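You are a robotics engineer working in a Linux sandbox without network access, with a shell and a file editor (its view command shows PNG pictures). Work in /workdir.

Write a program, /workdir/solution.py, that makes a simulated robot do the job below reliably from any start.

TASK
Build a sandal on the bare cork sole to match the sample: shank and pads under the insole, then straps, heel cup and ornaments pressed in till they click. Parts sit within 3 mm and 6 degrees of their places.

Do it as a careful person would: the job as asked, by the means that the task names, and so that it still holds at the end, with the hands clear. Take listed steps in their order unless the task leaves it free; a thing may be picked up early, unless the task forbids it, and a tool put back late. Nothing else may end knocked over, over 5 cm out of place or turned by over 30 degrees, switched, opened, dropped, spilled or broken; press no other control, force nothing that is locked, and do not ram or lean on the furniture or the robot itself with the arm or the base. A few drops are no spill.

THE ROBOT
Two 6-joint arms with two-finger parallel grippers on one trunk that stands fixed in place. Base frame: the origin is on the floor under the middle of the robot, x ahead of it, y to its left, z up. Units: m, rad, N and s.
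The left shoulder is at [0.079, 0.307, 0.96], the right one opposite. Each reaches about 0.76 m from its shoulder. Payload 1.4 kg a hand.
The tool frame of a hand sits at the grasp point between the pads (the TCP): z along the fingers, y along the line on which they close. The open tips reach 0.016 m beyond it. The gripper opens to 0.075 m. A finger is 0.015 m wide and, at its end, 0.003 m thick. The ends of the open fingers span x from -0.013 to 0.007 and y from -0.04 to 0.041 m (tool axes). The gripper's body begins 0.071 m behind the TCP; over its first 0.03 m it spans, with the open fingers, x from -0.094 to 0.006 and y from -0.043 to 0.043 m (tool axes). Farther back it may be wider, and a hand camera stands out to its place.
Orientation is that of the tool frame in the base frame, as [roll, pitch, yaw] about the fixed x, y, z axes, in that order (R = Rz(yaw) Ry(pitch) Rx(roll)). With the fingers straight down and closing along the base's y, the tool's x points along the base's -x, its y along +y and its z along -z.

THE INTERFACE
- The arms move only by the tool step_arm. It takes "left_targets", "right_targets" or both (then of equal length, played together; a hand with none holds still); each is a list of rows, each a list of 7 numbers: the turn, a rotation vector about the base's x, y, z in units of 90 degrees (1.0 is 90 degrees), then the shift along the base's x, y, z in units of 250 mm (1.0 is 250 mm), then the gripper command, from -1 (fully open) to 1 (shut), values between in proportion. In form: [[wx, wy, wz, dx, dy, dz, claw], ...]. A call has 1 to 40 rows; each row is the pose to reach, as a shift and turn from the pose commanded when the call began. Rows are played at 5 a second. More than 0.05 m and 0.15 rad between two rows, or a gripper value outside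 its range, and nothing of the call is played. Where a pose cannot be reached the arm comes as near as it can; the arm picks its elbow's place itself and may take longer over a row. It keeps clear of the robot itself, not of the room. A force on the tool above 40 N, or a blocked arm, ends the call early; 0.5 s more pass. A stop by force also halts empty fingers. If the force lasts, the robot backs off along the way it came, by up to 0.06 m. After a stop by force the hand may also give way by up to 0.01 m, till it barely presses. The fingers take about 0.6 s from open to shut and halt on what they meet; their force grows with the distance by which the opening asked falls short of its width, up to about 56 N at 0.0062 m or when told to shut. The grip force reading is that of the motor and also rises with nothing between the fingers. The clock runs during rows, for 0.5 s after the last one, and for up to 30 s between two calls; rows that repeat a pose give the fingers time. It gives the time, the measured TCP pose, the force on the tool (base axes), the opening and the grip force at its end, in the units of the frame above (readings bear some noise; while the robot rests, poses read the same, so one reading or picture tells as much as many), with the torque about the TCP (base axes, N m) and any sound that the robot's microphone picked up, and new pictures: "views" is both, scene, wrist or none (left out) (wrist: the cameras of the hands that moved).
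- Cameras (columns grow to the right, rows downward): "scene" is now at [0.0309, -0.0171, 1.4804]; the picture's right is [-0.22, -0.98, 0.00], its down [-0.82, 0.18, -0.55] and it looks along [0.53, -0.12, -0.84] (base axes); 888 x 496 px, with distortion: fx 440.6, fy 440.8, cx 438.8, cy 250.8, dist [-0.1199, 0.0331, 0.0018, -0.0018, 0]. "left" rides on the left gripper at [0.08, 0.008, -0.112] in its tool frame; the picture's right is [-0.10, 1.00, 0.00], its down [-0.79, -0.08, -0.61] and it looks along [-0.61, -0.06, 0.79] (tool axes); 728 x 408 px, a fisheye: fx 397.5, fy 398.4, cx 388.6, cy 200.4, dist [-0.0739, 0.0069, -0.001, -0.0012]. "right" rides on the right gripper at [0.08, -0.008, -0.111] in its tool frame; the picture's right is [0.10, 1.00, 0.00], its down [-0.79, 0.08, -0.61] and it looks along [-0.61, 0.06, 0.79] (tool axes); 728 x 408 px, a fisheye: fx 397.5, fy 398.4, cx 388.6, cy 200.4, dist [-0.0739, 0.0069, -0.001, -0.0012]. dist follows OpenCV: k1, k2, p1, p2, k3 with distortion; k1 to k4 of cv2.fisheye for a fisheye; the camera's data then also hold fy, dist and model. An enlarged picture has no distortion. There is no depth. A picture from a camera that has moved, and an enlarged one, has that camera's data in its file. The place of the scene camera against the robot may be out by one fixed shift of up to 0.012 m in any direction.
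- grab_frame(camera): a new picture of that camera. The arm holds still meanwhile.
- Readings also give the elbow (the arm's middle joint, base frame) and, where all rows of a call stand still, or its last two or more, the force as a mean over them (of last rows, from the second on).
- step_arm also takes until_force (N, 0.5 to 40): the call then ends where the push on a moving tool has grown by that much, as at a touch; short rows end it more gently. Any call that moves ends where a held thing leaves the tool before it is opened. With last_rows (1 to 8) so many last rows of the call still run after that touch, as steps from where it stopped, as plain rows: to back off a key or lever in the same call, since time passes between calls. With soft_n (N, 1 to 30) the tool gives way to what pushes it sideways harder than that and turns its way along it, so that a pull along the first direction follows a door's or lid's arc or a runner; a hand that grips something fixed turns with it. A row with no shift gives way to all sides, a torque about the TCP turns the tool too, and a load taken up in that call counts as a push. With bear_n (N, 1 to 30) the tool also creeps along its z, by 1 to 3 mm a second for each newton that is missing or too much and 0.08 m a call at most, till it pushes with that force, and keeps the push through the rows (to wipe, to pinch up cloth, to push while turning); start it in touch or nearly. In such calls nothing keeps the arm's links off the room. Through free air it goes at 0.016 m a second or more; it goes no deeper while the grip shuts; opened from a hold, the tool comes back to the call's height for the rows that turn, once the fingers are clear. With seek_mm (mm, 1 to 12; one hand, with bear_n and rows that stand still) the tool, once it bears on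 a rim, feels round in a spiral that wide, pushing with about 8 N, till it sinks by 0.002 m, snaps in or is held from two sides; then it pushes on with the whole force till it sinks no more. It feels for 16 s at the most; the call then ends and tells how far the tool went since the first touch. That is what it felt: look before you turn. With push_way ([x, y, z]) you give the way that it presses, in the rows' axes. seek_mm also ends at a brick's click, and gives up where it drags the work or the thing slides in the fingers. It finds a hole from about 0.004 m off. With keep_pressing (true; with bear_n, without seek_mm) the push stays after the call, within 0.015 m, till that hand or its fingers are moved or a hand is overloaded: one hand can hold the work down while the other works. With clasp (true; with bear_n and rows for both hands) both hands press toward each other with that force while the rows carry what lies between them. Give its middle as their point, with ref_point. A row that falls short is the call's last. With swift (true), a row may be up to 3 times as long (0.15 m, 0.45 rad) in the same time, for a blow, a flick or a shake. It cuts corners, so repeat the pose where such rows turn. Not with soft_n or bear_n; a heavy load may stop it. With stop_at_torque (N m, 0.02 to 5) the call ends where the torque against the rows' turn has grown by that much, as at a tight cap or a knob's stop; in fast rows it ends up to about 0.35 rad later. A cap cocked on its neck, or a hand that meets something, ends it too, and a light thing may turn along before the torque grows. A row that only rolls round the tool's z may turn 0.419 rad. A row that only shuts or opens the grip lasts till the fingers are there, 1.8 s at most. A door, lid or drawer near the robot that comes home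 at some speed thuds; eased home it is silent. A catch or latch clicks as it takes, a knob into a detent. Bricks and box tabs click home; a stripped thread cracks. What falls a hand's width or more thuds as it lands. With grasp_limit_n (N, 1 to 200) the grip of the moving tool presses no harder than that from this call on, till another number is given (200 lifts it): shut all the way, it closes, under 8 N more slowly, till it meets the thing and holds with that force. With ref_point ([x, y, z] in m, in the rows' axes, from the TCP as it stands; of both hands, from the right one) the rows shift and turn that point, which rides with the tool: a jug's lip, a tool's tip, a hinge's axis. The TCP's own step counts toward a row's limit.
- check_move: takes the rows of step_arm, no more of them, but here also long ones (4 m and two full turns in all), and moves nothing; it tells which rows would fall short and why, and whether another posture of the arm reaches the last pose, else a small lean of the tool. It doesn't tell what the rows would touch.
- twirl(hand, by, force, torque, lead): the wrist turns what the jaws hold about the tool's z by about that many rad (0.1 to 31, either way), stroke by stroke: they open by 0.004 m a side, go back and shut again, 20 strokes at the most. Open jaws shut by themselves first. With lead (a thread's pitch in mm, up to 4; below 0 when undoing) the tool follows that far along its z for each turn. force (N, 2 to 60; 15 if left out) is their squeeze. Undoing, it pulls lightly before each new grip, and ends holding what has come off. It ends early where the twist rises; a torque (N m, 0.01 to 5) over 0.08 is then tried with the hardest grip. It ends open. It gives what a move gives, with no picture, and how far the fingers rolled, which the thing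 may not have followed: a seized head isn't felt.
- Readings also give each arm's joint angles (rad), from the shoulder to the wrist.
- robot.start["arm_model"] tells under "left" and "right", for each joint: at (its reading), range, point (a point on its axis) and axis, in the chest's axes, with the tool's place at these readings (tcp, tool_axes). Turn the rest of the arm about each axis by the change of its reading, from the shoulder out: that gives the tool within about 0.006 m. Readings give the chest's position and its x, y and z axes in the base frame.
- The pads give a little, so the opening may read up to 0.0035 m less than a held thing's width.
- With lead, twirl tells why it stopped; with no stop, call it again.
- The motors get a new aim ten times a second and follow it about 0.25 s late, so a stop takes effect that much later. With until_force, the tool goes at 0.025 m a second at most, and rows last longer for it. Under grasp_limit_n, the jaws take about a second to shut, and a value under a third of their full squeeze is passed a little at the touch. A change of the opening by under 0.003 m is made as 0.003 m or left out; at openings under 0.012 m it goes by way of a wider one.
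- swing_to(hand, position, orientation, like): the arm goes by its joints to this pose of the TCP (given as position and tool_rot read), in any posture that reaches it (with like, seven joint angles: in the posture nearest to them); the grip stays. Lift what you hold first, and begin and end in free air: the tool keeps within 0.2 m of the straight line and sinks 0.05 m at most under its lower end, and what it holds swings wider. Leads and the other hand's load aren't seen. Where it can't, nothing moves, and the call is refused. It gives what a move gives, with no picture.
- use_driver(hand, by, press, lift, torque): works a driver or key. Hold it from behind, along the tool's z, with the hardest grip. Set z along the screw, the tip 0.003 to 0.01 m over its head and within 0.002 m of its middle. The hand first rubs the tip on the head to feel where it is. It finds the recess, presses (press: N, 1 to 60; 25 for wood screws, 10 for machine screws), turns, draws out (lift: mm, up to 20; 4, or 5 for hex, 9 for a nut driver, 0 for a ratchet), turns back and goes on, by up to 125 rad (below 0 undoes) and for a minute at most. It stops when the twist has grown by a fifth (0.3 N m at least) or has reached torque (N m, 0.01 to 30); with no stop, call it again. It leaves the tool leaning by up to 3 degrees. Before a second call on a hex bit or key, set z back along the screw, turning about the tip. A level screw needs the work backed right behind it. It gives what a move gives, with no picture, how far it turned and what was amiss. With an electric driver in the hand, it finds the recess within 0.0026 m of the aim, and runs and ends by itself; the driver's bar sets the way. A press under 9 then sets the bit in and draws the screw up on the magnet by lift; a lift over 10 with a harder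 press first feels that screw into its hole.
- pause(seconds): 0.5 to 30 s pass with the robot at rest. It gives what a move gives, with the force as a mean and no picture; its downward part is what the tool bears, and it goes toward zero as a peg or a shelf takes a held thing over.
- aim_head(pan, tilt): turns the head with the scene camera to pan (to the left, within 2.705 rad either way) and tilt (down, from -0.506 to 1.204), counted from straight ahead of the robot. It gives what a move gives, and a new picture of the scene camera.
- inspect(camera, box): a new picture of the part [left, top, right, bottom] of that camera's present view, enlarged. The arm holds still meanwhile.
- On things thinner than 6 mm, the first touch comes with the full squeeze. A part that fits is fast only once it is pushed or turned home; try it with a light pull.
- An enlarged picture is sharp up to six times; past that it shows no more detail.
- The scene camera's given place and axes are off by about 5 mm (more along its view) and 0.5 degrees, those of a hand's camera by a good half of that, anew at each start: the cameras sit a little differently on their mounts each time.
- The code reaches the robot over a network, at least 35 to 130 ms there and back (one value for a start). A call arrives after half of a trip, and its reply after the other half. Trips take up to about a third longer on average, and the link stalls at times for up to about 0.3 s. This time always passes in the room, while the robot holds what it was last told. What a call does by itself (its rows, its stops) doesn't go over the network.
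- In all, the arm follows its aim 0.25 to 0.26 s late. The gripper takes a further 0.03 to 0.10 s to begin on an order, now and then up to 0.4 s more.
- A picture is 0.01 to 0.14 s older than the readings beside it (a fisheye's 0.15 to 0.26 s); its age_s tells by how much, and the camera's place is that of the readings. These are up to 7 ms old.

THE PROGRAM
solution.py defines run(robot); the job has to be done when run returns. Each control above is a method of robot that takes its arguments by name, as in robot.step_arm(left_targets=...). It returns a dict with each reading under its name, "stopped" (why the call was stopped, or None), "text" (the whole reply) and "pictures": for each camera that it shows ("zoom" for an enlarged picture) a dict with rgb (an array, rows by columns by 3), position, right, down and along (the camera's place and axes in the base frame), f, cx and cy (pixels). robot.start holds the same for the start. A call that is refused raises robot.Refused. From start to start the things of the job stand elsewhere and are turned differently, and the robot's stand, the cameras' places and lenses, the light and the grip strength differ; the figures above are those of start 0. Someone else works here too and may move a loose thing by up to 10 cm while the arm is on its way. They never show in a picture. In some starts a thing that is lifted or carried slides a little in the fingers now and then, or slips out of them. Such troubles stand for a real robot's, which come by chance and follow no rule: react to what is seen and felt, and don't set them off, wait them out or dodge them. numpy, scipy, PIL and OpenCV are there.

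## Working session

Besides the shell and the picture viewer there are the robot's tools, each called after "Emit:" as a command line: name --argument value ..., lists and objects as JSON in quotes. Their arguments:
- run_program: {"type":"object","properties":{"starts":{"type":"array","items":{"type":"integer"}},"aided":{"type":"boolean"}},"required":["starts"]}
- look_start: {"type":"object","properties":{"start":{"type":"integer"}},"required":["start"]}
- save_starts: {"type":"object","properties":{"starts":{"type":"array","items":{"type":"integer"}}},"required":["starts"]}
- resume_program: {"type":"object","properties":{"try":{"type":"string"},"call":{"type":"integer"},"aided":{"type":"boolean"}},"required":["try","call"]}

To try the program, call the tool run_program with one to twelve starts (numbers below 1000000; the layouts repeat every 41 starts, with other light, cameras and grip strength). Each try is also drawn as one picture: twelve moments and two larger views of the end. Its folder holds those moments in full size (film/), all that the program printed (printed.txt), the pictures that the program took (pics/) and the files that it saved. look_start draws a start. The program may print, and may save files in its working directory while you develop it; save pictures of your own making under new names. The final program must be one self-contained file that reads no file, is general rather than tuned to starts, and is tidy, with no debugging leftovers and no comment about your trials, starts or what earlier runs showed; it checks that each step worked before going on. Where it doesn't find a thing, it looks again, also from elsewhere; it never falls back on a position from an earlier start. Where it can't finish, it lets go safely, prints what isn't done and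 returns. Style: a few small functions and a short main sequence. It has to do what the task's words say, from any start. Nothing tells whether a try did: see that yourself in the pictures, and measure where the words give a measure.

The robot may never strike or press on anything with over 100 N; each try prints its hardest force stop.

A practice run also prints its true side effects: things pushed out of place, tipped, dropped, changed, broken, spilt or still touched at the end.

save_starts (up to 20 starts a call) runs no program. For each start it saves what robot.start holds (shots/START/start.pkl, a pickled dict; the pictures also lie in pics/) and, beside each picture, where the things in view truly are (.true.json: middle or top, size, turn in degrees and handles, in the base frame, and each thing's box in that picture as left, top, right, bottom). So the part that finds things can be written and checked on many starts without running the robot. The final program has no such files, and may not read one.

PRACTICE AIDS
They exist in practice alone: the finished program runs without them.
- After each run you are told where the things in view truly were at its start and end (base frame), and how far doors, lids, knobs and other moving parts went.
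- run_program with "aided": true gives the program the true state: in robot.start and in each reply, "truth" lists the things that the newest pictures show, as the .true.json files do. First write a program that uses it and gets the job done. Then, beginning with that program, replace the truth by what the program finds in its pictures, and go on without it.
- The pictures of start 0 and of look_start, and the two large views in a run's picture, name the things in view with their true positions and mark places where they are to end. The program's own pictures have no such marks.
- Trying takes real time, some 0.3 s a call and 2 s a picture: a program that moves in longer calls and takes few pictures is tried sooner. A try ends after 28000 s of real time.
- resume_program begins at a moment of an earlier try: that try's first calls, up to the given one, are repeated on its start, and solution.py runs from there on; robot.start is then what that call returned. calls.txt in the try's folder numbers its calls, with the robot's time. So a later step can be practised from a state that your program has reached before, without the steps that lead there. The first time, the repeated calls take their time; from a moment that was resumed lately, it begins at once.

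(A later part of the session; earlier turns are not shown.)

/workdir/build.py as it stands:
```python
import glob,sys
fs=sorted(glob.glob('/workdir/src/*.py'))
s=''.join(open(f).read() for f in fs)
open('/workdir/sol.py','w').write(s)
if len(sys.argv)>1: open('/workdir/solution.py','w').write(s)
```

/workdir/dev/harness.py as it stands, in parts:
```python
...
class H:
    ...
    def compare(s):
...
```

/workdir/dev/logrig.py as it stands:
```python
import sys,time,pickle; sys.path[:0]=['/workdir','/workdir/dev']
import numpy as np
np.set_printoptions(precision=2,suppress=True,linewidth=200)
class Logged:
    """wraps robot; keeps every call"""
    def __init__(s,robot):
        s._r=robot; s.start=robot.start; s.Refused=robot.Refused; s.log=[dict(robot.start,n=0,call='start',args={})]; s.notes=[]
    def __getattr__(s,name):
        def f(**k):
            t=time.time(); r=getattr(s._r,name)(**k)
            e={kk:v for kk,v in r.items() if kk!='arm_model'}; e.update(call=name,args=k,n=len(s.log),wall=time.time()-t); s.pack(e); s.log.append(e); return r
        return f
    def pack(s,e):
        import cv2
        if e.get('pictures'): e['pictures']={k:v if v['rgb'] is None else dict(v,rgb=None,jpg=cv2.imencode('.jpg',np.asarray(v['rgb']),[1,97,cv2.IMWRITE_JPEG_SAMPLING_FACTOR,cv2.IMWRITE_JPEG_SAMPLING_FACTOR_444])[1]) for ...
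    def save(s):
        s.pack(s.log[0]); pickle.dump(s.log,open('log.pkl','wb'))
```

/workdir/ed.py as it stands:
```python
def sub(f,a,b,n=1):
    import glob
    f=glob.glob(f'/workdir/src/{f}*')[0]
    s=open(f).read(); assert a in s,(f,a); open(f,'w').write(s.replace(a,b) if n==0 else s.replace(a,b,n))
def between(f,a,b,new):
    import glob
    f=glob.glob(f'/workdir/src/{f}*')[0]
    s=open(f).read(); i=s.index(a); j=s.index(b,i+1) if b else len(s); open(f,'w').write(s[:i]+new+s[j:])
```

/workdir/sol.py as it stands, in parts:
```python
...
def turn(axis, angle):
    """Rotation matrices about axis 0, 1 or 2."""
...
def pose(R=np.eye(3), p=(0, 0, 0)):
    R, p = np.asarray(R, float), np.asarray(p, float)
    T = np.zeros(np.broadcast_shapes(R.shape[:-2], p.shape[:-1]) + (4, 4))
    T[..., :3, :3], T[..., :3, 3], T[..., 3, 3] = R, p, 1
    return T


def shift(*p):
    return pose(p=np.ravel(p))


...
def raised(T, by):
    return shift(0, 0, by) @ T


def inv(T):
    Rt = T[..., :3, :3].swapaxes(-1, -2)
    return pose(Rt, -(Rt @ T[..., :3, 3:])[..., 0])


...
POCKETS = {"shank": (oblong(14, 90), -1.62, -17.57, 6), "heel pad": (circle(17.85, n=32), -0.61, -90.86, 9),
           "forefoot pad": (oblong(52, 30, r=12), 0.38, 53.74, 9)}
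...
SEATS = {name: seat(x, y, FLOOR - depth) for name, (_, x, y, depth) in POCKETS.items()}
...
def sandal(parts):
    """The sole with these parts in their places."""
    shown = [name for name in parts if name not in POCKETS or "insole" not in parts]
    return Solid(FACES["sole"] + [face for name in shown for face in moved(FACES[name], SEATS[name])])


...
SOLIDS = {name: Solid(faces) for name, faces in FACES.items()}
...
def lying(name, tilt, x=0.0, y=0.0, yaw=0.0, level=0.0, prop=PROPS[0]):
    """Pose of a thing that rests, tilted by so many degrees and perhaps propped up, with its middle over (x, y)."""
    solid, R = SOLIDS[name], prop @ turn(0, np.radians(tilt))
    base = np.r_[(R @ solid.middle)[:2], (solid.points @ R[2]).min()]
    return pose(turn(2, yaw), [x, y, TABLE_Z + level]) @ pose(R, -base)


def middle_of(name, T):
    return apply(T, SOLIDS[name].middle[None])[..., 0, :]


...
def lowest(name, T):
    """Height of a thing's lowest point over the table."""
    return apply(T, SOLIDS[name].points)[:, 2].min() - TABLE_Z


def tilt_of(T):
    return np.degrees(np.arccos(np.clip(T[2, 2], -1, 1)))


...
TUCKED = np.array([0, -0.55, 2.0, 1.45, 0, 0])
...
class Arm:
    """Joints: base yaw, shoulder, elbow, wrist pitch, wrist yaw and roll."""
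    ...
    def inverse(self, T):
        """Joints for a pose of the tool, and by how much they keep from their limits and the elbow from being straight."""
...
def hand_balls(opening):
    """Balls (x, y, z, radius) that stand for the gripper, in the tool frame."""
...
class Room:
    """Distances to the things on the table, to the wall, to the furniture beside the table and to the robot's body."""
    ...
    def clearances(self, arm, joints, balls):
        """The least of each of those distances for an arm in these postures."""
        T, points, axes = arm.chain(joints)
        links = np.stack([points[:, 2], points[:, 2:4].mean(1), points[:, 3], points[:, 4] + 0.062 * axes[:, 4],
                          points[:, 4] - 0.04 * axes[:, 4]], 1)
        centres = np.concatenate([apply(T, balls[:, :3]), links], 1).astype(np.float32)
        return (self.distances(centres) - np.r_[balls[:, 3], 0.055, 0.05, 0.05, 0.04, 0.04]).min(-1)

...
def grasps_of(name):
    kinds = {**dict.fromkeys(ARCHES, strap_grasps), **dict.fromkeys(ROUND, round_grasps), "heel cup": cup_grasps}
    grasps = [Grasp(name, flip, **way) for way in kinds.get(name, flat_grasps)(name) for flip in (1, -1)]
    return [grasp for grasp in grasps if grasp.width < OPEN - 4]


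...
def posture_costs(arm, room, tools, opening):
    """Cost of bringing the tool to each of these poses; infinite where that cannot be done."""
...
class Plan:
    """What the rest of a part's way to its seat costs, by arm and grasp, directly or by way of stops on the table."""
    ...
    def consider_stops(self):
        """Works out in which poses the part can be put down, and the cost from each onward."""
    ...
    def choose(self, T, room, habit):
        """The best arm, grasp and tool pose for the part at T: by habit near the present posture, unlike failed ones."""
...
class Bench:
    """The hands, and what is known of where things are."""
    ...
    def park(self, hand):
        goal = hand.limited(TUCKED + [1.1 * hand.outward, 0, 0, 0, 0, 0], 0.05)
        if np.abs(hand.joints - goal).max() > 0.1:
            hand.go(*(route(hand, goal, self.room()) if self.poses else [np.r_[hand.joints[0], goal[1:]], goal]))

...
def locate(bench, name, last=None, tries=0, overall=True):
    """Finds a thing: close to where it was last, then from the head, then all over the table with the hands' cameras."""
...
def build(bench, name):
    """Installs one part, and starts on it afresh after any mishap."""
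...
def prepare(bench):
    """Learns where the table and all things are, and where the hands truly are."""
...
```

```bash
cd /workdir; pkill -f memlog.sh; sort -k2 -n /tmp/mem.log | head -3; sort -k5 -n /tmp/mem.log | tail -1; tail -1 /tmp/mem.log; cat src/60_plan*
```

```text
# ---------------------------------------------------------------- planning

LEANS, STANDOFF = range(-50, 51, 10), 0.035
STOP_TILTS = {**dict.fromkeys(UPPERS, (0, 90)), **{name: TILTS[name][1:2] for name in STUDS}}
HALF_TURNS = {"heel cup": (120,), "buckle": (74, 180), **dict.fromkeys(STUDS, (90,))}
SIGHT_LINE = np.linspace((80, 0, -112), (45, 0, -35), 4) * MM


@functools.lru_cache(maxsize=80)
def hand_balls(opening):
    """Balls (x, y, z, radius) that stand for the gripper, in the tool frame."""
    depths = np.r_[16:-24:-4, -24:-63:-9.5]
    front, back, inner, outer = (np.interp(-depths, -np.array(FINGER_RINGS)[:, 0], v) for v in np.array(FINGER_RINGS).T[1:])
    edges = [(front, outer), (back, np.minimum(outer, inner + 3)), ((front + back) / 2, outer / 2 + 1)]
    balls = [np.c_[x, side * (opening / 2 + y), depths, (16 - depths) / 20] for x, y in edges for side in (-1, 1)]
    balls.append(np.c_[tips(opening) / MM, np.zeros(4)])
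    balls.append([(-92, side * (opening / 2 + y), -54, 2) for side in (-1, 1) for y in (4, 16, 28)])
    balls.append([(x, y, -75, 12) for x in (-88, -44, 0) for y in np.linspace(-1, 1, 5) * max(35, opening / 2 + 15)])
    balls.append([(85, 0, -115, 27), (45, 0, -115, 24), (-44, 0, -115, 38), (-44, 0, -155, 38)])
    return np.concatenate(balls) * MM


class Room:
    """Distances to the things on the table, to the wall, to the furniture beside the table and to the robot's body."""
    CELL, LAYERS = 0.002, 80

    def __init__(self, table, things):
        self.table, self.corner = table, np.r_[table[0] - 0.04, TABLE_Z]
        heights = np.zeros(((TABLE_SIZE + 0.08) / self.CELL).astype(int))
        for solid, T in things:
            points = (apply(T, solid.skin[0]) - self.corner) / self.CELL
            cells = np.clip(np.rint(points[:, :2]).astype(int), 0, np.array(heights.shape) - 1)
            np.maximum.at(heights, tuple(cells.T), points[:, 2] - 1)
        layers = [np.full(heights.shape, 0.06, np.float32)]
        for k in range(self.LAYERS):
            across = (cv2.distanceTransform((heights <= k).astype(np.uint8), cv2.DIST_L2, 3) - 0.5) * self.CELL
            layers.append(np.minimum(across, layers[-1] + 0.8 * self.CELL))
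        self.field = np.stack(layers[1:], -1)

    def distances(self, points):
        """From the things, from the surroundings and from the table's top."""
        x, y, z = np.moveaxis(points, -1, 0)
        cells = np.clip(np.rint((points - self.corner) / self.CELL).astype(int), 0, np.array(self.field.shape) - 1)
        things = self.field[tuple(np.moveaxis(cells, -1, 0))] + np.maximum(z - TABLE_Z - self.LAYERS * self.CELL, 0)
        inside = np.minimum(y - self.table[0, 1], self.table[1, 1] - y)
        beside = np.minimum(np.max([inside + 0.045, z - 0.99, 0.12 - x], 0),
                            np.max([inside + 0.11, z - 1.25, self.table[0, 0] + 0.07 - x], 0))
        plate = np.hypot(np.maximum(x - 0.16, 0), np.maximum(np.abs(z - 0.826) - 0.032, 0)) - 0.002
        trunk = np.maximum(x - 0.105, z - 0.96)
        return np.array([things, np.min([beside, self.table[1, 0] - x, plate, trunk], 0), z - TABLE_Z])

    def distance(self, points):
        return self.distances(points)[:2].min(0)

    def clearances(self, arm, joints, balls):
        """The least of each of those distances for an arm in these postures."""
        T, points, axes = arm.chain(joints)
        links = np.stack([points[:, 2], points[:, 2:4].mean(1), points[:, 3], points[:, 4] + 0.062 * axes[:, 4],
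                          points[:, 4] - 0.04 * axes[:, 4]], 1)
        centres = np.concatenate([apply(T, balls[:, :3]), links], 1).astype(np.float32)
        return (self.distances(centres) - np.r_[balls[:, 3], 0.055, 0.05, 0.05, 0.04, 0.04]).min(-1)

    def clearance(self, arm, joints, balls):
        """Least distance of an arm from everything but the table, and its least height over that."""
        things, around, height = self.clearances(arm, joints, balls)
        return np.minimum(things, around), height


class Grasp:
    """A way to hold a part: the tool's pose in the part's frame, and the width between the fingers (mm)."""

    def __init__(self, name, flip, centre, axis, lean, ahead=-UP, spare=5, floor=None, wall=False, pinch=None, cost=0.0,
                 final=True):
        self.cost, self.final, self.width = cost, final, np.inf
        for _ in range(4 if wall else 1):
            y = unit(np.array(axis, float))
            z = Rotation.from_rotvec(y * np.radians(lean)).apply(unit(ahead - y * (y @ ahead)))
            R = np.c_[np.cross(y, z) * flip, y * flip, z]
            self.T = pose(R, (np.array(centre) - 13 * z) * MM)
            if floor is not None:
                self.T[2, 3] += floor * MM - apply(self.T, tips(0))[:, 2].min()
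            held = self.between(name, 20 if wall else 80)
            if len(held) < 12:
                return
            if wall:
                normal = R @ np.linalg.svd(held - held.mean(0), full_matrices=False)[2][2]
                axis = normal * np.sign(normal @ y)
        low, high = held[:, 1].min(), held[:, 1].max()
        if pinch is not None:
            off = abs(apply(self.T, held[held[:, 1] > high - 0.3] * MM)[:, 1].mean() / MM - pinch)
            if off > 2:
                return
        self.T, self.away = self.T @ shift(0, (low + high) / 2 * MM, 0), unit(-z - 2 * ahead) @ R
        if held[:, 2].min() > -50 and (high - low < 8.5 or not wall):
            self.width, self.opening = high - low, round(min(OPEN, high - low + 2 * spare))

    def entries(self, askew):
        """Poses of the tool in which to shut the fingers: a thin part turns into line when it is pinched askew."""
        angles = np.array([-0.42, -0.21, 0.21, 0.42]) * min(1, 10 / self.width)
        turns = np.r_[turn(0, angles), turn(2, angles)] if askew else np.eye(3)[None]
        return self.T @ shift(0, 0, 0.013) @ pose(turns) @ shift(0, 0, -0.013)

    def between(self, name, reach):
        """Points of the part (mm, tool frame) that lie in the fingers' way."""
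        x, y, z = points = apply(inv(self.T), SOLIDS[name].skin[0]).T / MM
        rings = np.array(FINGER_RINGS)
        back, outer = (np.interp(-z, -rings[:, 0], rings[:, k]) for k in (2, 4))
        return points.T[(z < 17) & (x < 7.5) & (x > np.minimum(back, -7.5)) & (np.abs(y) < reach / 2 + outer)]


def strap_grasps(name):
    """From above by the edges; by the wall while it lies on an edge; and by a leg, aslant, to stand it up."""
    (line, normals), edge = arch_of(name), SLOTS[name][3] / 2 + 3
    yield from (dict(centre=(0, 0, line[:, 1].max() - 5), axis=(0, 1, 0), lean=lean, spare=4) for lean in LEANS)
    legs = [(0, z, slant) for z in (11, 13, 17, 24, 32) for slant in (-45, 43, 47, 51, 53) if z < 0.5 * line[:, 1].max()]
    walls = [(i, line[i, 1], slant) for i in np.linspace(1, len(line) // 2, 5).astype(int) for slant in range(-45, 46, 15)]
    for (i, z, slant), side in itertools.product(legs + walls, (1, -1)):
        yield dict(centre=(line[i, 0], side * (edge - (edge / 2 - 3 if slant > 30 else 9)), z), lean=side * slant, wall=True,
                   axis=(normals[i, 0], 0, normals[i, 1]), ahead=np.array([0, -side, 0]), spare=6, final=False)


def cup_grasps(_):
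    """Across both sides, where a press bears on all tabs alike; across the front, to stand it up; or by the rim."""
    for y, lean in itertools.product((11, 14, 17, 20), LEANS):
        yield dict(centre=(0, y, 38), axis=(1, 0, 0), lean=lean, pinch=CUP_MIDDLE)
    for lean in range(-180, 46, 15):
        yield dict(centre=(0, 35, 24), axis=(1, 0, 0), lean=lean, final=False)
    wall = curve(mirrored(CUP_WALL), 29)
    for i, lean in itertools.product((2, 5, 8, 11, 14, 17, 20, 23, 26), range(-75, 76, 15)):
        yield dict(centre=wall[i] - 8 * UP, axis=(*normals_of(wall)[i], 0), lean=lean, spare=4, wall=True, cost=2,
                   final=7 < i < 21)


def round_grasps(name):
    """With the lowest corner of the pads at the middle; and from all sides, for a stud that has fallen over."""
    for lean in range(0, 56, 5):
        c, s = np.cos(np.radians(lean)), np.sin(np.radians(lean))
        aside = 7.7 * c - 4.2 * s - np.interp(lean, (0, 15, 30, 55), (7.7, 3.7, 1.8, -1))
        yield dict(centre=(0, aside, 0), axis=(1, 0, 0), lean=lean, floor=5.3 if name in STUDS else 3.3)
    for lean, corner in itertools.product(range(0, 181, 15) if name in STUDS else (), (-5.3, 5.3)):
        centre = turn(0, np.radians(lean)) @ (0, corner, 1.5) + 8 * UP
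        yield dict(centre=centre, axis=(1, 0, 0), lean=lean, cost=0.5, final=False)


def flat_grasps(name):
    """Square to the part's sides; or askew, where there is no other way to reach it."""
    centre, floor, axes = {"shank": ((0, 0, 0), 1.5, (0,)), "forefoot pad": ((0, 0, 0), 3.3, (90, 0, 35, -35)),
                           "insole": ((-2, -18, 0), -4.5, (1.7,)), "buckle": ((0, 0, 0), 2.4, (90, 0, 65, -65))}[name]
    for (rank, yaw), lean in itertools.product(enumerate(axes), (-57, *LEANS, 57)):
        yield dict(centre=centre, axis=turn(2, np.radians(yaw))[:, 0], lean=lean, cost=1.5 * rank, final=rank < 2,
                   floor=0.3 if name == "buckle" and rank else floor)
    if name == "shank":
        for y, slope, lean in itertools.product((-27, 27), (-30, -20, -10, 10, 20, 30), (-25, 0, 25)):
            yield dict(centre=(0, y, 1), axis=turn(1, np.radians(slope))[:, 0], lean=lean, cost=abs(slope) / 10, final=False)
    elif name == "buckle":
        for lean, corner in itertools.product((*range(-180, 180, 15), -130, 130), (-4, 0, 4)):
            centre = turn(0, np.radians(lean)) @ (0, corner, 1.5) + UP
            yield dict(centre=centre, axis=(1, 0, 0), lean=lean, cost=2, final=False)
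    elif name == "insole":
        for lean in (-40, -30, *range(-20, 21, 5), 30, 40):
            yield dict(centre=centre, axis=(1, 0.03, 0), lean=lean, floor=0.6, cost=2 + abs(lean) / 5)
        for slope, lean in itertools.product((-12, -6, 6, 12), (-20, 0, 20)):
            yield dict(centre=(-2, -18, -abs(slope) / 2), axis=(1, 0.03, np.radians(slope)), lean=lean, cost=3, final=False)


@functools.cache
def grasps_of(name):
    kinds = {**dict.fromkeys(ARCHES, strap_grasps), **dict.fromkeys(ROUND, round_grasps), "heel cup": cup_grasps}
    grasps = [Grasp(name, flip, **way) for way in kinds.get(name, flat_grasps)(name) for flip in (1, -1)]
    return [grasp for grasp in grasps if grasp.width < OPEN - 4]


def grazing(tools, least):
    """By how much the camera's view of the fingers is less steep than this."""
    return np.maximum(least - tools[..., 2, :3] @ unit(SIGHT_LINE[0]), 0)


def seating_cost(name, grasp):
    """Cost of seeing the part and its seat from a low angle; infinite for a grasp that cannot seat it."""
    return grazing(grasp.T, 0.6) * (30 if name == "insole" else 10) if grasp.final else np.inf


def posture_costs(arm, room, tools, opening):
    """Cost of bringing the tool to each of these poses; infinite where that cannot be done."""
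    costs, can = np.full(len(tools), np.inf), np.flatnonzero(tools[:, 2, 2] < -0.5)
    joints, play = arm.inverse(tools[can])
    can, joints, play = (v[play > 0.06] for v in (can, joints, play))
    hover, hover_play = arm.inverse(backed(tools[can], STANDOFF + 0.005))
    play = np.min([play, hover_play, arm.inverse(raised(tools[can], 0.02))[1]], 0)
    can, joints, hover, play = (v[play > 0.04] for v in (can, joints, hover, play))
    if len(can):
        balls = hand_balls(opening)
        free, height = room.clearance(arm, joints, balls)
        free = np.minimum(free, room.clearance(arm, hover, balls[balls[:, 2] < -0.05])[0])
        cramped = 0.006 / np.maximum(free, 2e-4) - 5000 * np.minimum(free, 0) + 0.001 / np.maximum(height, 1e-4)
        strained = 4 * (1 + tools[can, 2, 2]) + 0.08 / play + np.interp(joints[:, 2], (0.5, 0.8, 1.1, 1.4), (9, 3, 0.8, 0))
        blinkered = 3 * np.clip(1 - room.distance(apply(tools[can], SIGHT_LINE)).min(1) / 0.035, 0, 1)
        costs[can] = np.where((free > -0.004) & (height > 0.0005), cramped + strained + blinkered, np.inf)
    return costs


def laid_down(name, poses, grip, opening):
    """Resting poses of a held part, leant and lifted just enough for the hand to clear the table, and what that costs."""
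    _, first, kind = np.unique(poses[:, 2].round(4) + 0.0, axis=0, return_index=True, return_inverse=True)
    leans, balls = np.radians([0, -3, 3, -6, 6, -9, 9]), hand_balls(opening)
    turns = grip @ pose(turn(1, leans)) @ inv(grip)
    ways = poses[first, None] @ turns
    bottom = apply(ways, SOLIDS[name].points)[..., 2].min(-1)
    drop = np.maximum(bottom + 0.0015 - (apply(ways @ grip, balls[:, :3])[..., 2] - balls[:, 3]).min(-1), 0)
    tipsy = np.abs(25 * leans + 800 * leans ** 3 * (name in ARCHES))
    costs = np.where(drop < 0.015, tipsy + 0.7 * drop / MM, np.inf)
    best = (kind.ravel(), costs.argmin(1)[kind.ravel()])
    return pose(p=np.outer((TABLE_Z - bottom + drop)[best], UP)) @ poses @ turns[best[1]], costs[best]


def grasp_costs(arms, room, name, poses):
    """Costs by arm, grasp and pose of the part."""
    return np.array([[g.cost + posture_costs(arm, room, poses @ g.T, g.opening) for g in grasps_of(name)] for arm in arms])


def stop_costs(arms, room, name, poses):
    """Costs of putting the part down, and of taking it up, by arm, grasp and resting pose."""
    costs = np.full((2, len(arms), len(grasps_of(name)), len(poses)), np.inf, np.float32)
    for (a, arm), (g, grasp) in itertools.product(enumerate(arms), enumerate(grasps_of(name))):
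        laid, awkward = laid_down(name, poses, grasp.T, grasp.opening)
        can = np.isfinite(awkward)
        costs[:, a, g, can] = grasp.cost + awkward[can] + posture_costs(arm, room, laid[can] @ grasp.T, grasp.opening)
        costs[1, a, g] += np.where(awkward > 0.65, np.inf, 12 * grazing(laid @ grasp.T, 0.4))
    return costs


def free_places(name, room, tilts):
    """Resting poses on free spots of the table, for a part to be put down and taken anew."""
    (x0, y0), (x1, y1) = room.table
    spots = np.array([(x, y, TABLE_Z) for x in np.arange(max(x0 + 0.06, 0.26), min(x1 - 0.07, 0.58), 0.01)
                      for y in np.arange(max(y0 + 0.12, -0.5), min(y1 - 0.12, 0.5), 0.01)])
    free = room.distance(spots) - min(SOLIDS[name].radius, 0.042)
    merit, chosen = np.where(free > 0.008, np.minimum(free, 0.04), 0), []
    while merit.max() > 0 and len(chosen) < 36:
        chosen.append(spots[merit.argmax()])
        merit[np.linalg.norm(spots - chosen[-1], axis=1) < 0.055] = 0
    poses = [lying(name, tilt, x, y, yaw) for x, y, _ in chosen for tilt in tilts for yaw in yaws_of(name, tilt, 20)]
    poses = np.reshape(poses, (-1, 4, 4))
    points = apply(poses, few(SOLIDS[name].skin[0]))
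    on_table = ((points[..., :2] > room.table[0]) & (points[..., :2] < room.table[1])).all((1, 2))
    return poses[on_table & (room.distance(points).min(1) > 0.008)]


class Plan:
    """What the rest of a part's way to its seat costs, by arm and grasp, directly or by way of stops on the table."""

    def __init__(self, arms, name, T, seat_pose, room):
        self.arms, self.name, self.room, self.twins = arms, name, room, twins_of(name)
        self.half_turns = HALF_TURNS.get(name, ()) if T[2, 2] < -0.3 else ()
        self.stops = self.onward = None
        self.seats = shift(0, 0, 0.012 if name in INLAYS else 0.005) @ seat_pose @ self.twins
        self.ahead = 2 * grasp_costs(arms, room, name, self.seats).min(2) + [seating_cost(name, g) for g in grasps_of(name)]

    def consider_stops(self):
        """Works out in which poses the part can be put down, and the cost from each onward."""
        if self.stops is None:
            places = free_places(self.name, self.room, STOP_TILTS.get(self.name, (0,)) + self.half_turns)
            twins = self.twins[::12 if self.name in STUDS else 2 if self.name in ROUND else 1]
            self.stops = (places[:, None] @ twins).reshape(-1, 4, 4)
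            down, up = stop_costs(self.arms, self.room, self.name, self.stops)
            if self.half_turns:
                rests = np.array([settled(self.name, T) @ twins for T in places]).reshape(-1, 4, 4)
                up = stop_costs(self.arms, self.room, self.name, rests)[1]
            for _ in range(3):
                onward = (up + self.ahead[..., None]).min((0, 1)).reshape(-1, len(twins)).min(1)
                self.onward = 6 + np.repeat(onward, len(twins))
                self.ahead = np.minimum(self.ahead, (down + self.onward).min(2, initial=np.inf))

    def options(self, T, room, habit, askew):
        """The best of the ways to take the part at T: its whole cost, its own share of that, arm, grasp and tool pose."""
        grasps, rest = grasps_of(self.name), (afloat if perched(self.name, T) else settled)(self.name, T)
        tools = np.array([(rest @ self.twins[:, None] @ grasp.entries(askew)).reshape(-1, 4, 4) for grasp in grasps])
        openings = [min(OPEN, grasp.opening + 8 * askew) for grasp in grasps]
        own = np.array([[grasp.cost + posture_costs(arm, room, *way) for grasp, *way in zip(grasps, tools, openings)]
                        for arm in self.arms]) + 12 * grazing(tools, 0.4) + 4 * askew
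        if (own + self.ahead[..., None]).min() > 10.5:
            self.consider_stops()
        tools = T @ inv(rest) @ tools
        costs = own + self.ahead[..., None]
        for cost, arm in zip(costs, self.arms):
            hovers = arm.inverse(backed(tools, STANDOFF))[0]
            cost += habit * np.minimum(np.abs(hovers - arm.joints).max(-1), 0.6)
            cost += sum(4 * np.exp(-10 * np.square(hovers - joints).sum(-1)) for joints in arm.failed)
        a, g, k = np.unravel_index(costs.argmin(), costs.shape)
        grasp = copy.copy(grasps[g])
        grasp.opening = openings[g]
        return costs[a, g, k], own[a, g, k], self.arms[a], grasp, tools[g, k]

    def choose(self, T, room, habit):
        """The best arm, grasp and tool pose for the part at T: by habit near the present posture, unlike failed ones."""
        best = self.options(T, room, habit, False)
        if best[1] > 12 or np.isinf(best[0]):
            best = min(best, self.options(T, room, habit, True), key=lambda option: option[0])
        if np.isinf(best[0]):
            raise Trouble(f"no hand can get at the {self.name}")
        return best[2:]

    def goal(self, arm, grasp, grip):
        """Where to take the part, given the tool's true pose in its frame, and whether that is the seat."""
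        opening = grasp.opening
        direct = 2 * posture_costs(arm, self.room, self.seats @ grip, opening) + seating_cost(self.name, grasp)
        if direct.min() > 9:
            self.consider_stops()
            poses, awkward = laid_down(self.name, self.stops, grip, opening)
            away = np.abs(arm.inverse(poses @ grip)[0] - arm.joints).max(-1)
            costs = posture_costs(arm, self.room, poses @ grip, opening) + awkward + self.onward + 0.3 * away
            if costs.min(initial=np.inf) < direct.min():
                return poses[costs.argmin()], False
        if np.isinf(direct.min()):
            raise Trouble(f"there is no place for the {self.name}")
        return self.seats[direct.argmin()], True


def route(hand, goal, room, load=None):
    """Corners of a short, clear way to these joint positions. A load (points in the tool frame) stays over the table."""
    def lifts(joints):
        raised = [hand.inverse(shift(0, 0, h) @ hand.forward(joints)) for h in (0.03, 0.06, 0.1, 0.15)]
        return [joints] + [u for u, play in raised if play > 0.04]

    def drawn_in(joints, part):
        return joints + part * (TUCKED - joints) * [0, 1, 1, 1, 1, 0]

    start, best = hand.joints, (np.inf, None)
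    balls = hand_balls(round(max(hand.width, hand.opening)))
    balls = balls if load is None else np.r_[balls, np.c_[load, np.zeros(len(load))]]
    for a, b, part in itertools.product(lifts(start), lifts(goal), (0, 0.25, 0.55, 1)):
        corners = np.array([start, a, drawn_in(a, part), drawn_in(b, part), b, goal])
        run = np.r_[0, np.cumsum(np.abs(np.diff(corners, axis=0)) @ [0.4, 0.4, 0.3, 0.2, 0.2, 0.08])]
        if run[-1] < best[0]:
            at = np.linspace(0, run[-1], int(run[-1] / 0.015) + 2)
            path = np.stack([np.interp(at, run, joint) for joint in corners.T], 1)
            free = room.clearances(hand, path, balls).T
            ends = np.minimum(free[0], free[-1])
            margins = np.minimum((0.035, 0.025, 0.025), ends + (1, 0.01, 1))
            touches = (free < np.minimum(ends, 0.002) - 0.001).sum(0)
            cost = run[-1] + 800 * (np.maximum(margins - free, 0) ** 2).sum() + touches @ (10, 20, 10)
            if load is not None:
                cost += 2 * np.maximum(room.table[0] + 0.04 - hand.forward(path)[:, :2, 3], 0).sum()
            if cost < best[0]:
                best = cost, list(corners[1:][np.diff(run) > 1e-6]) or [goal]
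    if best[0] > 20:
        raise Trouble("there is no clear way")
    return best[1]


def viewpoints(hand, room, point, near, far, height, aside=0.12):
    """Joint positions, at least so high over the table, at which the hand's camera sees this point above the fingers."""
    middle, spread = np.array([0, 0.4, 1.5, 0.7, 0, 0]), np.array([1.4, 0.8, 1.0, 0.75, 0.6, 1.8])
    joints = middle + spread * np.random.default_rng(0).uniform(-1, 1, (120000, 6))
    local = apply(inv(hand.forward(joints) @ hand.mount), np.array([point]))[:, 0]
    distance = np.linalg.norm(local, axis=1)
    joints = joints[(unit(local) @ unit(np.array([0, -0.17, 1])) > np.cos(aside)) & (distance > near) & (distance < far)]
    free, above = room.clearance(hand, joints, hand_balls(OPEN))
    tools = hand.forward(joints)
    return joints[(free > 0.04) & (above > height) & (tools[:, 2, 2] < -0.6) & ((tools @ hand.mount)[:, 2, 2] < -0.6)]sort: cannot read: /tmp/mem.log: No such file or directory
sort: cannot read: /tmp/mem.log: No such file or directory
tail: cannot open '/tmp/mem.log' for reading: No such file or directory
```

View /workdir/runs/094_start303/film.png

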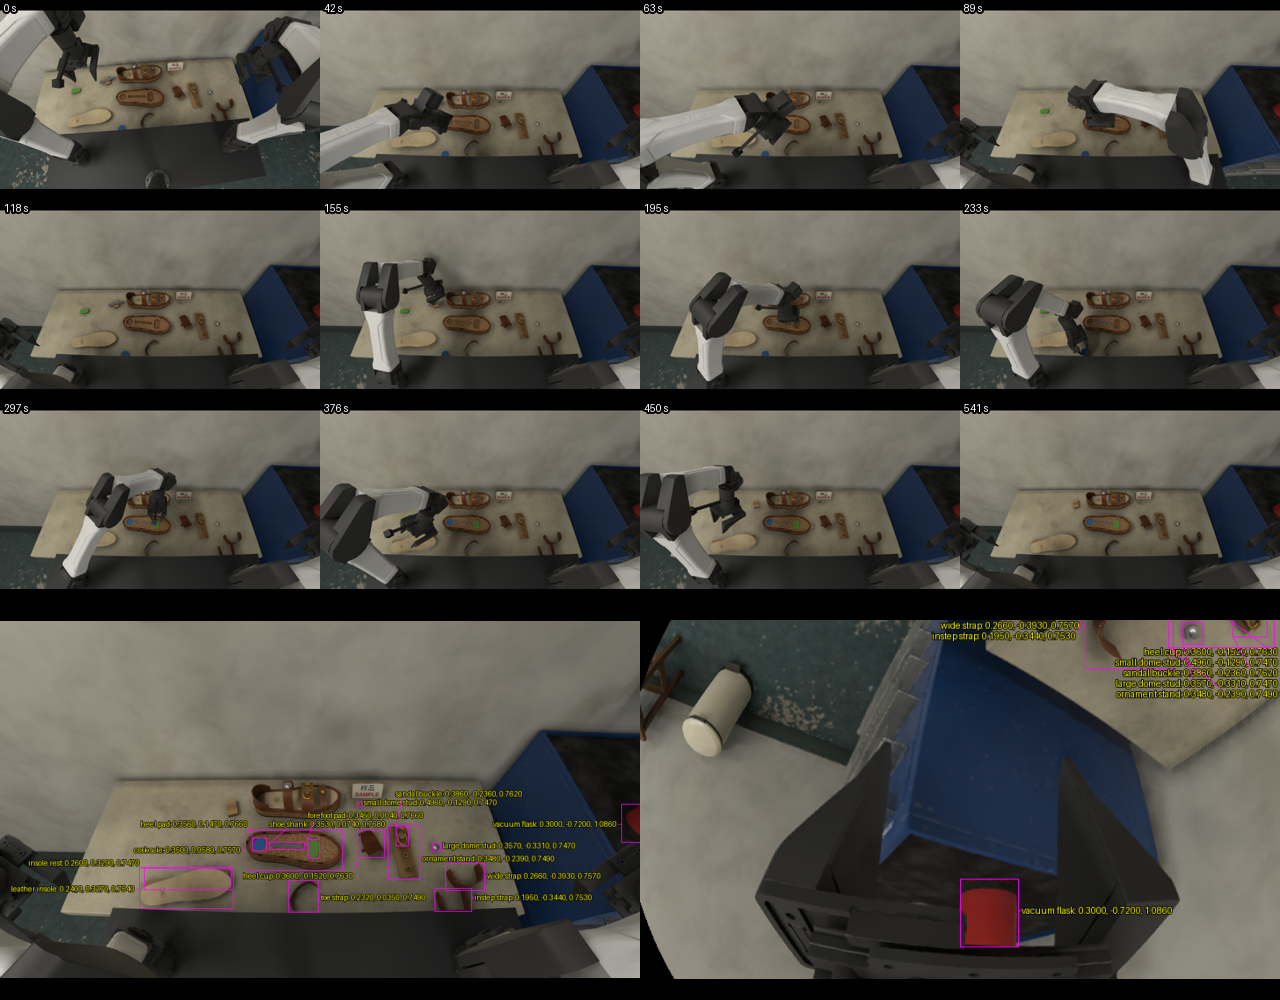

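View /tmp/m3.png

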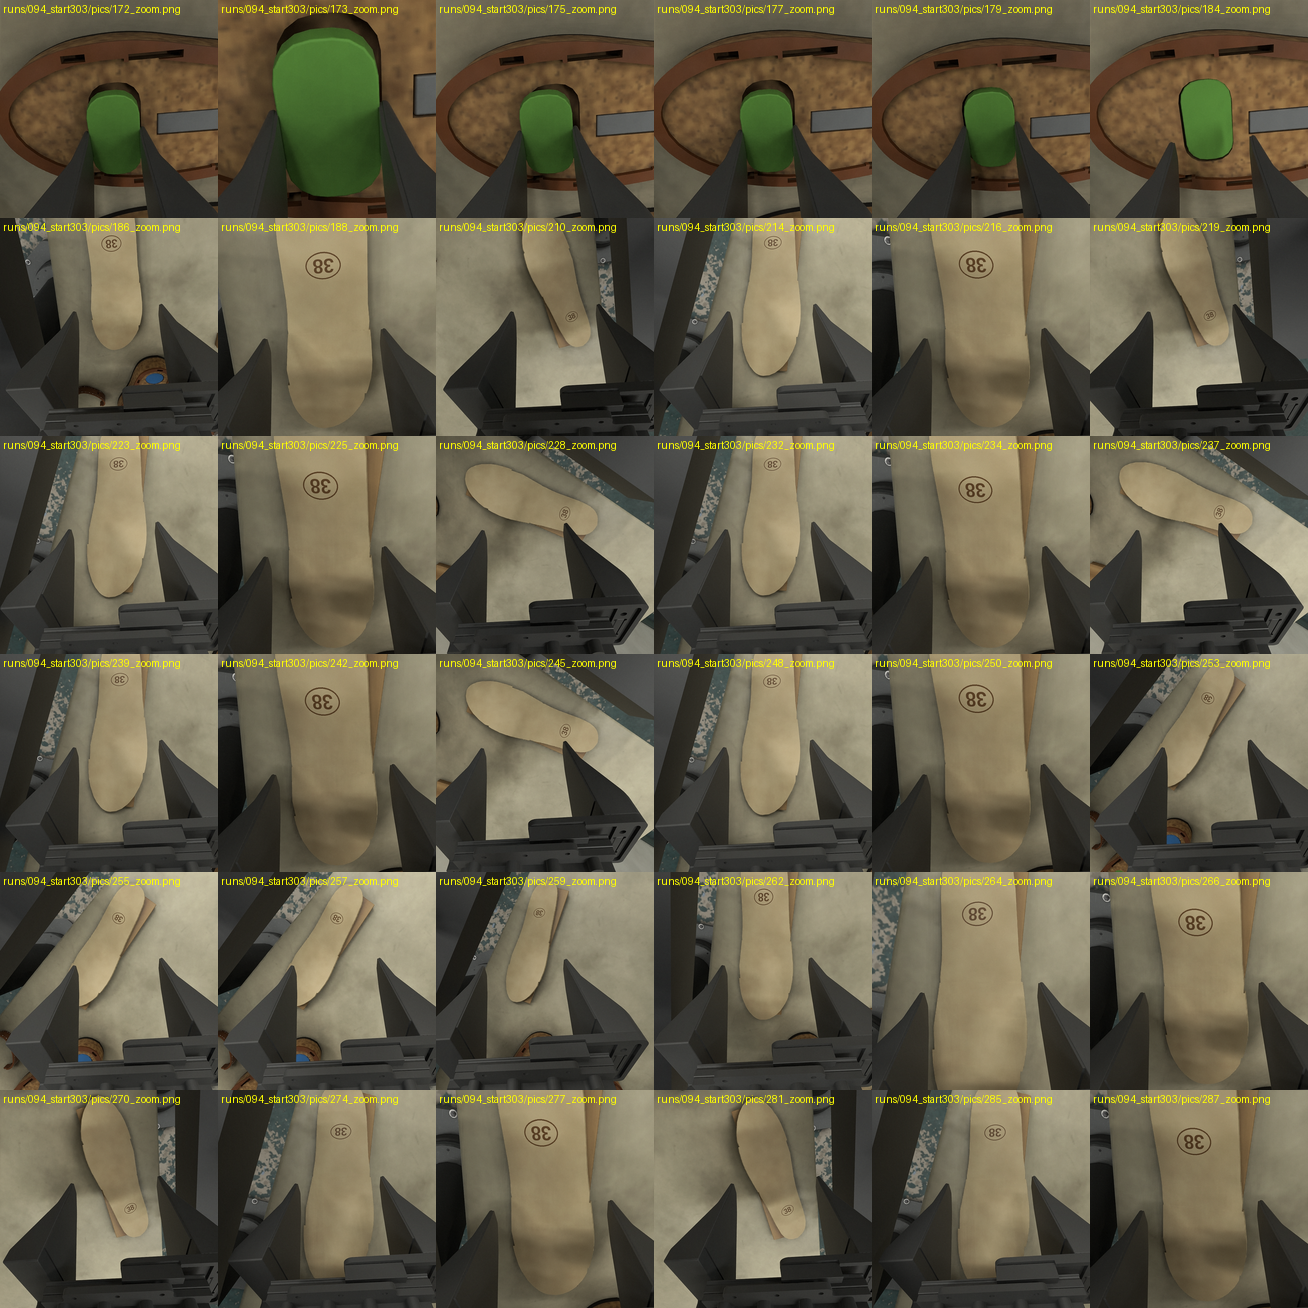

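```bash
cd /workdir; cat > dev/tins.py <<'EOF'
import sys,time; sys.path[:0]=['/workdir']
from sol import *
import sol
np.set_printoptions(precision=2,suppress=True,linewidth=200)
name='insole'
def leaning(rest,dx,dyaw):
    T=raised(rest,.014)@shift(dx,0,0)@pose(turn(2,dyaw)); s=np.sign(dx); edge=rest@shift(s*.015,0,.014)
    for a in np.radians(np.arange(0,45,.25)):
        U=edge@pose(turn(1,s*a))@inv(edge)@T
        if lowest(name,U)<0: return U
arms=[Arm('left'),Arm('right')]
for a in arms: a.joints=TUCKED; a.failed=[]
table=np.array([[.14,-.6],[.56,.6]])
sole=lying('sole',0,.35,.057,np.radians(176)); rest=lying('rest',0,.26,.329,np.radians(-171))
things=[(sandal(()),sole),(SOLIDS['rest'],raised(rest,-.002)),(SOLIDS['block'],lying('block',0,.482,.245,np.radians(-73))),(SOLIDS['sample'],lying('sample',0,.49,.06,np.pi))]
things+=[(SOLIDS[n],lying(n,t,x,y,np.radians(w))) for n,t,x,y,w in [('heel cup',0,.36,-.152,23),('toe strap',90,.232,.035,139),('wide strap',90,.266,-.393,-81),('instep strap',90,.195,-.344,-84),('stand',0,.348,-.239,-175)]]
room=Room(table,things); plan=Plan(arms,name,raised(rest,.014),sole@SEATS[name],room); plan.consider_stops()
G=grasps_of(name); print(len(G),len(plan.stops),'finite ahead',np.isfinite(plan.ahead).sum(1), 'onward',plan.onward.min(initial=np.inf))
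for dx,dy in [(.02,5),(.017,0),(.025,0),(.032,-5),(-.017,0),(-.02,5),(-.028,0)]:
    T=leaning(rest,dx,np.radians(dy)); out=[]
    for dz in (-.002,-.001,0,.001,.002):
        try:
            a,g,tool=plan.choose(raised(T,dz),room,1); out.append(f"{g.cost:.0f}{'F' if g.final else 'n'} s{np.degrees(np.arcsin((inv(T)@tool)[2,1])):.0f}")
        except Trouble: out.append('--')
    own=np.array([[posture_costs(a,room,(T@g.T)[None],g.opening)[0] for g in G] for a in arms])
    fl=np.array([room.clearances(arms[0],arms[0].inverse((T@g.T)[None])[0],hand_balls(g.opening))[:,0] for g in G])*1e3
    print(dx,dy,middle_of(name,T).round(3),f'tilt {tilt_of(T):.0f}',out,'own finite',np.isfinite(own).sum(1),'with way on',np.isfinite(own+plan.ahead).sum(1))
    if dx==.02 and len(sys.argv)>1:
        for g,f,o,ah in zip(G,fl,own[0],plan.ahead[0]): print('   ',g.final,round(g.cost,1),g.opening,round(g.width,1),f.round(1),round(o,1),round(ah,1),round((T@g.T)[2,2],2))
EOF
time python3 dev/tins.py v
```

```text
69 199 finite ahead [69 69] onward 15.191785398933614
0.02 5 [0.24 0.33 0.75] tilt 21 ['8F s-3', '8F s-3', '8F s-3', '8F s-3', '3n s-15'] own finite [0 0] with way on [0 0]
    True 0.0 75 67.6 [  4.5 -14.   -5.9] inf 20.4 -0.54
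    True 0.0 75 67.0 [ 12.4 -14.   -5.9] inf 19.4 -0.63
    True 0.0 75 65.3 [ 11.8 -14.   -6.1] inf 18.4 -0.74
    True 0.0 75 64.8 [ 11.8 -14.   -5.9] inf 17.9 -0.83
    True 0.0 75 69.8 [11.8 -0.9 -6. ] inf 17.8 -0.83
    True 0.0 75 64.8 [ 12.1 -14.   -5.9] inf 17.6 -0.89
    True 0.0 75 68.1 [12.1 -5.1 -5.8] inf 4.6 -0.89
    True 0.0 74 64.5 [ 12.1 -14.   -5.6] inf 17.3 -0.93
    True 0.0 75 67.6 [12.1 -9.5 -5.7] inf 3.7 -0.93
    True 0.0 74 64.5 [ 10.5 -15.   -6.2] inf 17.2 -0.94
    True 0.0 75 67.0 [ 10.5 -13.6  -6.2] inf 3.5 -0.94
    True 0.0 74 64.5 [ 12.1 -20.6  -6.2] inf 17.1 -0.92
    True 0.0 75 64.8 [ 12.1 -18.1  -6.4] inf 3.5 -0.92
    True 0.0 74 64.5 [ 10.2 -21.8  -6.1] inf 5.1 -0.87
    True 0.0 74 64.5 [ 10.2 -16.1  -6.1] inf 4.9 -0.87
    True 0.0 74 64.1 [ 10.2 -32.   -6. ] inf 5.2 -0.79
    True 0.0 74 64.1 [ 10.2 -14.   -6. ] inf 10.0 -0.79
    True 0.0 74 64.1 [ 10.2 -35.4 -20.8] inf 5.8 -0.69
    True 0.0 74 64.1 [ 10.2 -15.4  -5.9] inf 17.3 -0.69
    True 0.0 74 63.9 [ 10.5 -21.7  -5.9] inf 18.4 -0.57
    True 0.0 74 63.9 [ 12.1 -26.2 -18.5] inf 19.8 -0.48
    True 10.0 74 64.1 [ 13.7 -13.9  -0.9] inf 27.8 -0.74
    True 10.0 74 64.1 [ 7.8  3.3 -6.7] inf 27.8 -0.74
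    True 8.0 74 64.1 [ 13.7 -14.   -0.9] inf 25.4 -0.83
    True 8.0 74 64.1 [13.7 -1.8 -0.9] inf 25.3 -0.83
    True 6.0 74 64.1 [ 13.4 -14.   -0.8] inf 23.0 -0.89
    True 6.0 74 64.1 [13.4 -6.1 -0.8] inf 14.9 -0.89
    True 5.0 74 64.1 [ 13.4 -14.   -0.8] inf 21.9 -0.92
    True 5.0 74 64.1 [13.4 -8.6 -0.8] inf 12.2 -0.92
    True 4.0 74 64.1 [ 13.4 -14.   -0.8] inf 20.8 -0.93
    True 4.0 74 64.1 [ 13.4 -11.   -0.8] inf 9.9 -0.93
    True 3.0 74 64.1 [ 13.4 -14.   -0.7] inf 19.8 -0.94
    True 3.0 74 64.1 [ 13.4 -13.1  -0.7] inf 7.8 -0.94
    True 2.0 74 64.1 [ 13.4 -14.   -1.4] inf 18.8 -0.94
    True 2.0 74 64.1 [ 13.4 -14.   -1.4] inf 5.7 -0.94
    True 3.0 74 64.1 [ 13.4 -17.2  -1.3] inf 19.8 -0.93
    True 3.0 74 64.1 [ 13.4 -16.8  -1.3] inf 7.7 -0.93
    True 4.0 74 64.1 [ 13.4 -20.6  -1.3] inf 20.8 -0.92
    True 4.0 74 64.1 [ 13.4 -19.6  -1.3] inf 9.8 -0.92
    True 5.0 74 63.9 [ 13.4 -23.1  -1.3] inf 13.6 -0.89
    True 5.0 74 63.9 [ 13.4 -19.   -1.3] inf 11.9 -0.89
    True 6.0 74 63.8 [ 13.4 -23.5  -1.3] inf 15.3 -0.87
    True 6.0 74 63.8 [ 13.4 -17.8  -1.3] inf 15.1 -0.87
    True 8.0 73 63.0 [ 13.7 -27.4  -1. ] inf 19.5 -0.79
    True 8.0 73 63.0 [ 13.4 -15.3  -1. ] inf 24.3 -0.79
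    True 10.0 73 62.9 [ 13.7 -37.  -15.8] inf 24.1 -0.69
    True 10.0 73 62.9 [ 13.7 -14.   -0.9] inf 27.7 -0.69
    False 3 75 64.9 [ 13.7 -39.4 -19.7] inf 25.2 -0.81
    False 3 74 63.9 [ 13.7 -45.7 -17.7] inf 23.2 -0.85
    False 3 75 66.4 [ 12.1 -33.9 -18.7] inf 23.3 -0.85
    False 3 74 63.5 [ 12.1 -36.1 -19.6] inf 23.3 -0.78
    False 3 75 64.7 [ 12.9 -42.5 -20.2] inf 23.4 -0.78
    False 3 75 65.2 [ 12.1 -19.6 -14.1] inf 23.5 -0.86
    False 3 75 64.6 [ 12.1 -29.  -12.4] inf 21.7 -0.9
    False 3 75 67.4 [ 12.1 -26.2 -12.5] inf 21.6 -0.9
    False 3 75 64.6 [ 12.1 -29.3 -14.5] inf 22.3 -0.83
    False 3 75 65.0 [ 12.1 -25.9 -14.6] inf 22.2 -0.83
    False 3 75 66.0 [  7.6 -14.   -6.7] inf 23.5 -0.92
    False 3 75 69.9 [ 7.6  1.5 -6.8] inf 23.3 -0.92
    False 3 74 64.0 [  6.  -14.   -4.9] inf 21.6 -0.97
    False 3 75 67.0 [ 6.5 -6.3 -5. ] inf 21.6 -0.97
    False 3 74 64.0 [  4.1 -14.   -7.2] inf 22.2 -0.9
    False 3 74 64.0 [  4.9 -12.7  -7.2] inf 22.1 -0.9
    False 3 75 65.4 [  2.8 -14.   -5.7] inf 25.1 -0.94
    False 3 75 69.5 [ 2.8  7.6 -5.7] inf 25.0 -0.94
    False 3 73 63.4 [  1.7 -14.   -3.8] inf 23.1 -0.99
    False 3 75 67.2 [ 2.8  0.3 -3.9] inf 23.1 -0.99
    False 3 73 63.4 [  0.9 -13.9  -6.1] inf 23.2 -0.91
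    False 3 75 64.6 [ 3.6 -5.8 -6.2] inf 23.3 -0.91
0.017 0 [0.24 0.33 0.76] tilt 20 ['3n s-15', '3n s-15', '3n s-15', '3n s-15', '3n s-15'] own finite [0 0] with way on [0 0]
0.025 0 [0.23 0.33 0.75] tilt 16 ['3n s-15', '3n s-15', '3n s-15', '3n s-15', '3n s-15'] own finite [0 0] with way on [0 0]
0.032 -5 [0.23 0.32 0.75] tilt 13 ['3n s-14', '3n s-14', '3n s-14', '3n s-12', '3n s-12'] own finite [0 0] with way on [0 0]
-0.017 0 [0.28 0.33 0.76] tilt 20 ['2F s4', '2F s4', '2F s4', '2F s-0', '2F s-0'] own finite [0 0] with way on [0 0]
-0.02 5 [0.28 0.33 0.75] tilt 17 ['2F s0', '2F s0', '2F s0', '2F s0', '2F s0'] own finite [23  0] with way on [23  0]
-0.028 0 [0.29 0.33 0.75] tilt 16 ['2F s4', '2F s4', '2F s4', '2F s-0', '2F s-0'] own finite [0 0] with way on [0 0]
real	0m6.828s
user	0m6.857s
sys	0m0.171s
```

```bash
cd /workdir; cp -r src bak/src_094; cat > /tmp/e.py <<'EOF'
import sys; sys.path.insert(0,'/workdir')
from ed import *
sub('60', '''        for slope, lean in itertools.product((-12, -6, 6, 12), (-20, 0, 20)):
            yield dict(centre=(-2, -18, -abs(slope) / 2), axis=(1, 0.03, np.radians(slope)), lean=lean, cost=3, final=False)
''', '''        for slope, lean, higher in itertools.product((-18, -12, -6, 6, 12, 18), (-20, 0, 20), (0, 3, 5)):
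            yield dict(centre=(-2, -18, higher - abs(slope) / 2), axis=(1, 0.03, np.radians(slope)), lean=lean,
                       cost=3 + higher / 2, final=False)
''')
EOF
python3 /tmp/e.py; python3 build.py; python3 dev/tins.py v | awk '!/^    /|| ($1=="False" && $0 !~ / inf /)'; sed -n 1,11p dev/harness.py; sed -n '/^def full/,$p' dev/harness.py
```

```text
150 199 finite ahead [150 150] onward 15.191785398933614
0.02 5 [0.24 0.33 0.75] tilt 21 ['6n s-17', '6n s-17', '6n s-17', '4n s-17', '6n s-12'] own finite [1 0] with way on [1 0]
    False 5.5 75 64.6 [2.8 6.4 2. ] 2.9 27.3 -1.0
0.017 0 [0.24 0.33 0.76] tilt 20 ['6n s-12', '6n s-12', '6n s-12', '6n s-12', '4n s-12'] own finite [8 0] with way on [8 0]
0.025 0 [0.23 0.33 0.75] tilt 16 ['6n s-12', '6n s-12', '6n s-12', '4n s-9', '6n s-12'] own finite [8 0] with way on [8 0]
0.032 -5 [0.23 0.32 0.75] tilt 13 ['4n s-12', '4n s-12', '4n s-12', '4n s-12', '3n s-12'] own finite [3 0] with way on [3 0]
-0.017 0 [0.28 0.33 0.76] tilt 20 ['6n s6', '6n s6', '6n s6', '2F s-0', '2F s-0'] own finite [12  0] with way on [12  0]
-0.02 5 [0.28 0.33 0.75] tilt 17 ['2F s0', '2F s0', '2F s0', '2F s0', '2F s0'] own finite [42  0] with way on [42  0]
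-0.028 0 [0.29 0.33 0.75] tilt 16 ['6n s6', '6n s6', '6n s6', '2F s-0', '2F s-0'] own finite [6 0] with way on [6 0]
import sys,time,pickle,os; sys.path[:0]=['/workdir','/workdir/dev']
import sol
from sol import *
from logrig import Logged
np.set_printoptions(precision=1,suppress=True,linewidth=200)
U=np.array([1e3]*3+[57.3]*3)
class H:
    def __init__(s,robot):
        s.R=Logged(robot); s.out=open('trace.txt','w'); s.fits=[]; s.t0=time.time(); sol.trace=s.trace; s.bench=None; s.current=None
    def say(s,*a):
        with np.printoptions(precision=1,suppress=True): print(f'[{len(s.R.log)-1}]',*a,flush=True,file=s.out)
def full(robot):
    h=H(robot); B=sol.Bench
    def bench(r): h.bench=B(r); return h.bench
    sol.Bench=bench; cal=sol.calibrate
    def calibrate(b): cal(b); h.compare(); h.check('calibrated')
    sol.calibrate=calibrate
    try: sol.run(h.R)
    finally:
        for n in SEATS: h.say('END',n,h.true_seat(n))
        h.say('WALL',round(time.time()-h.t0),'MB',__import__('resource').getrusage(0).ru_maxrss//1024); h.R.save()
```

```bash
cd /workdir; cat > solution.py <<'EOF'
import sys; sys.path[:0]=['/workdir','/workdir/dev']
import sol
from sol import *
from harness import H
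def run(robot):
    h=H(robot); b=h.bench=Bench(h.R); b.built=tuple(POCKETS)
    try:
        prepare(b); h.compare()
        b.poses['rest']=lying('rest',0,.26,.329,np.radians(-171)); b.strayed.add('insole'); last=b.poses.pop('insole',None)
        locate(b,'insole',last,1)
        build(b,'insole')
    except Trouble as t: print('gave up',t)
    finally:
        for hand in b.hands: b.park(hand)
        h.R.save()
EOF
```

```text
(no output)
```

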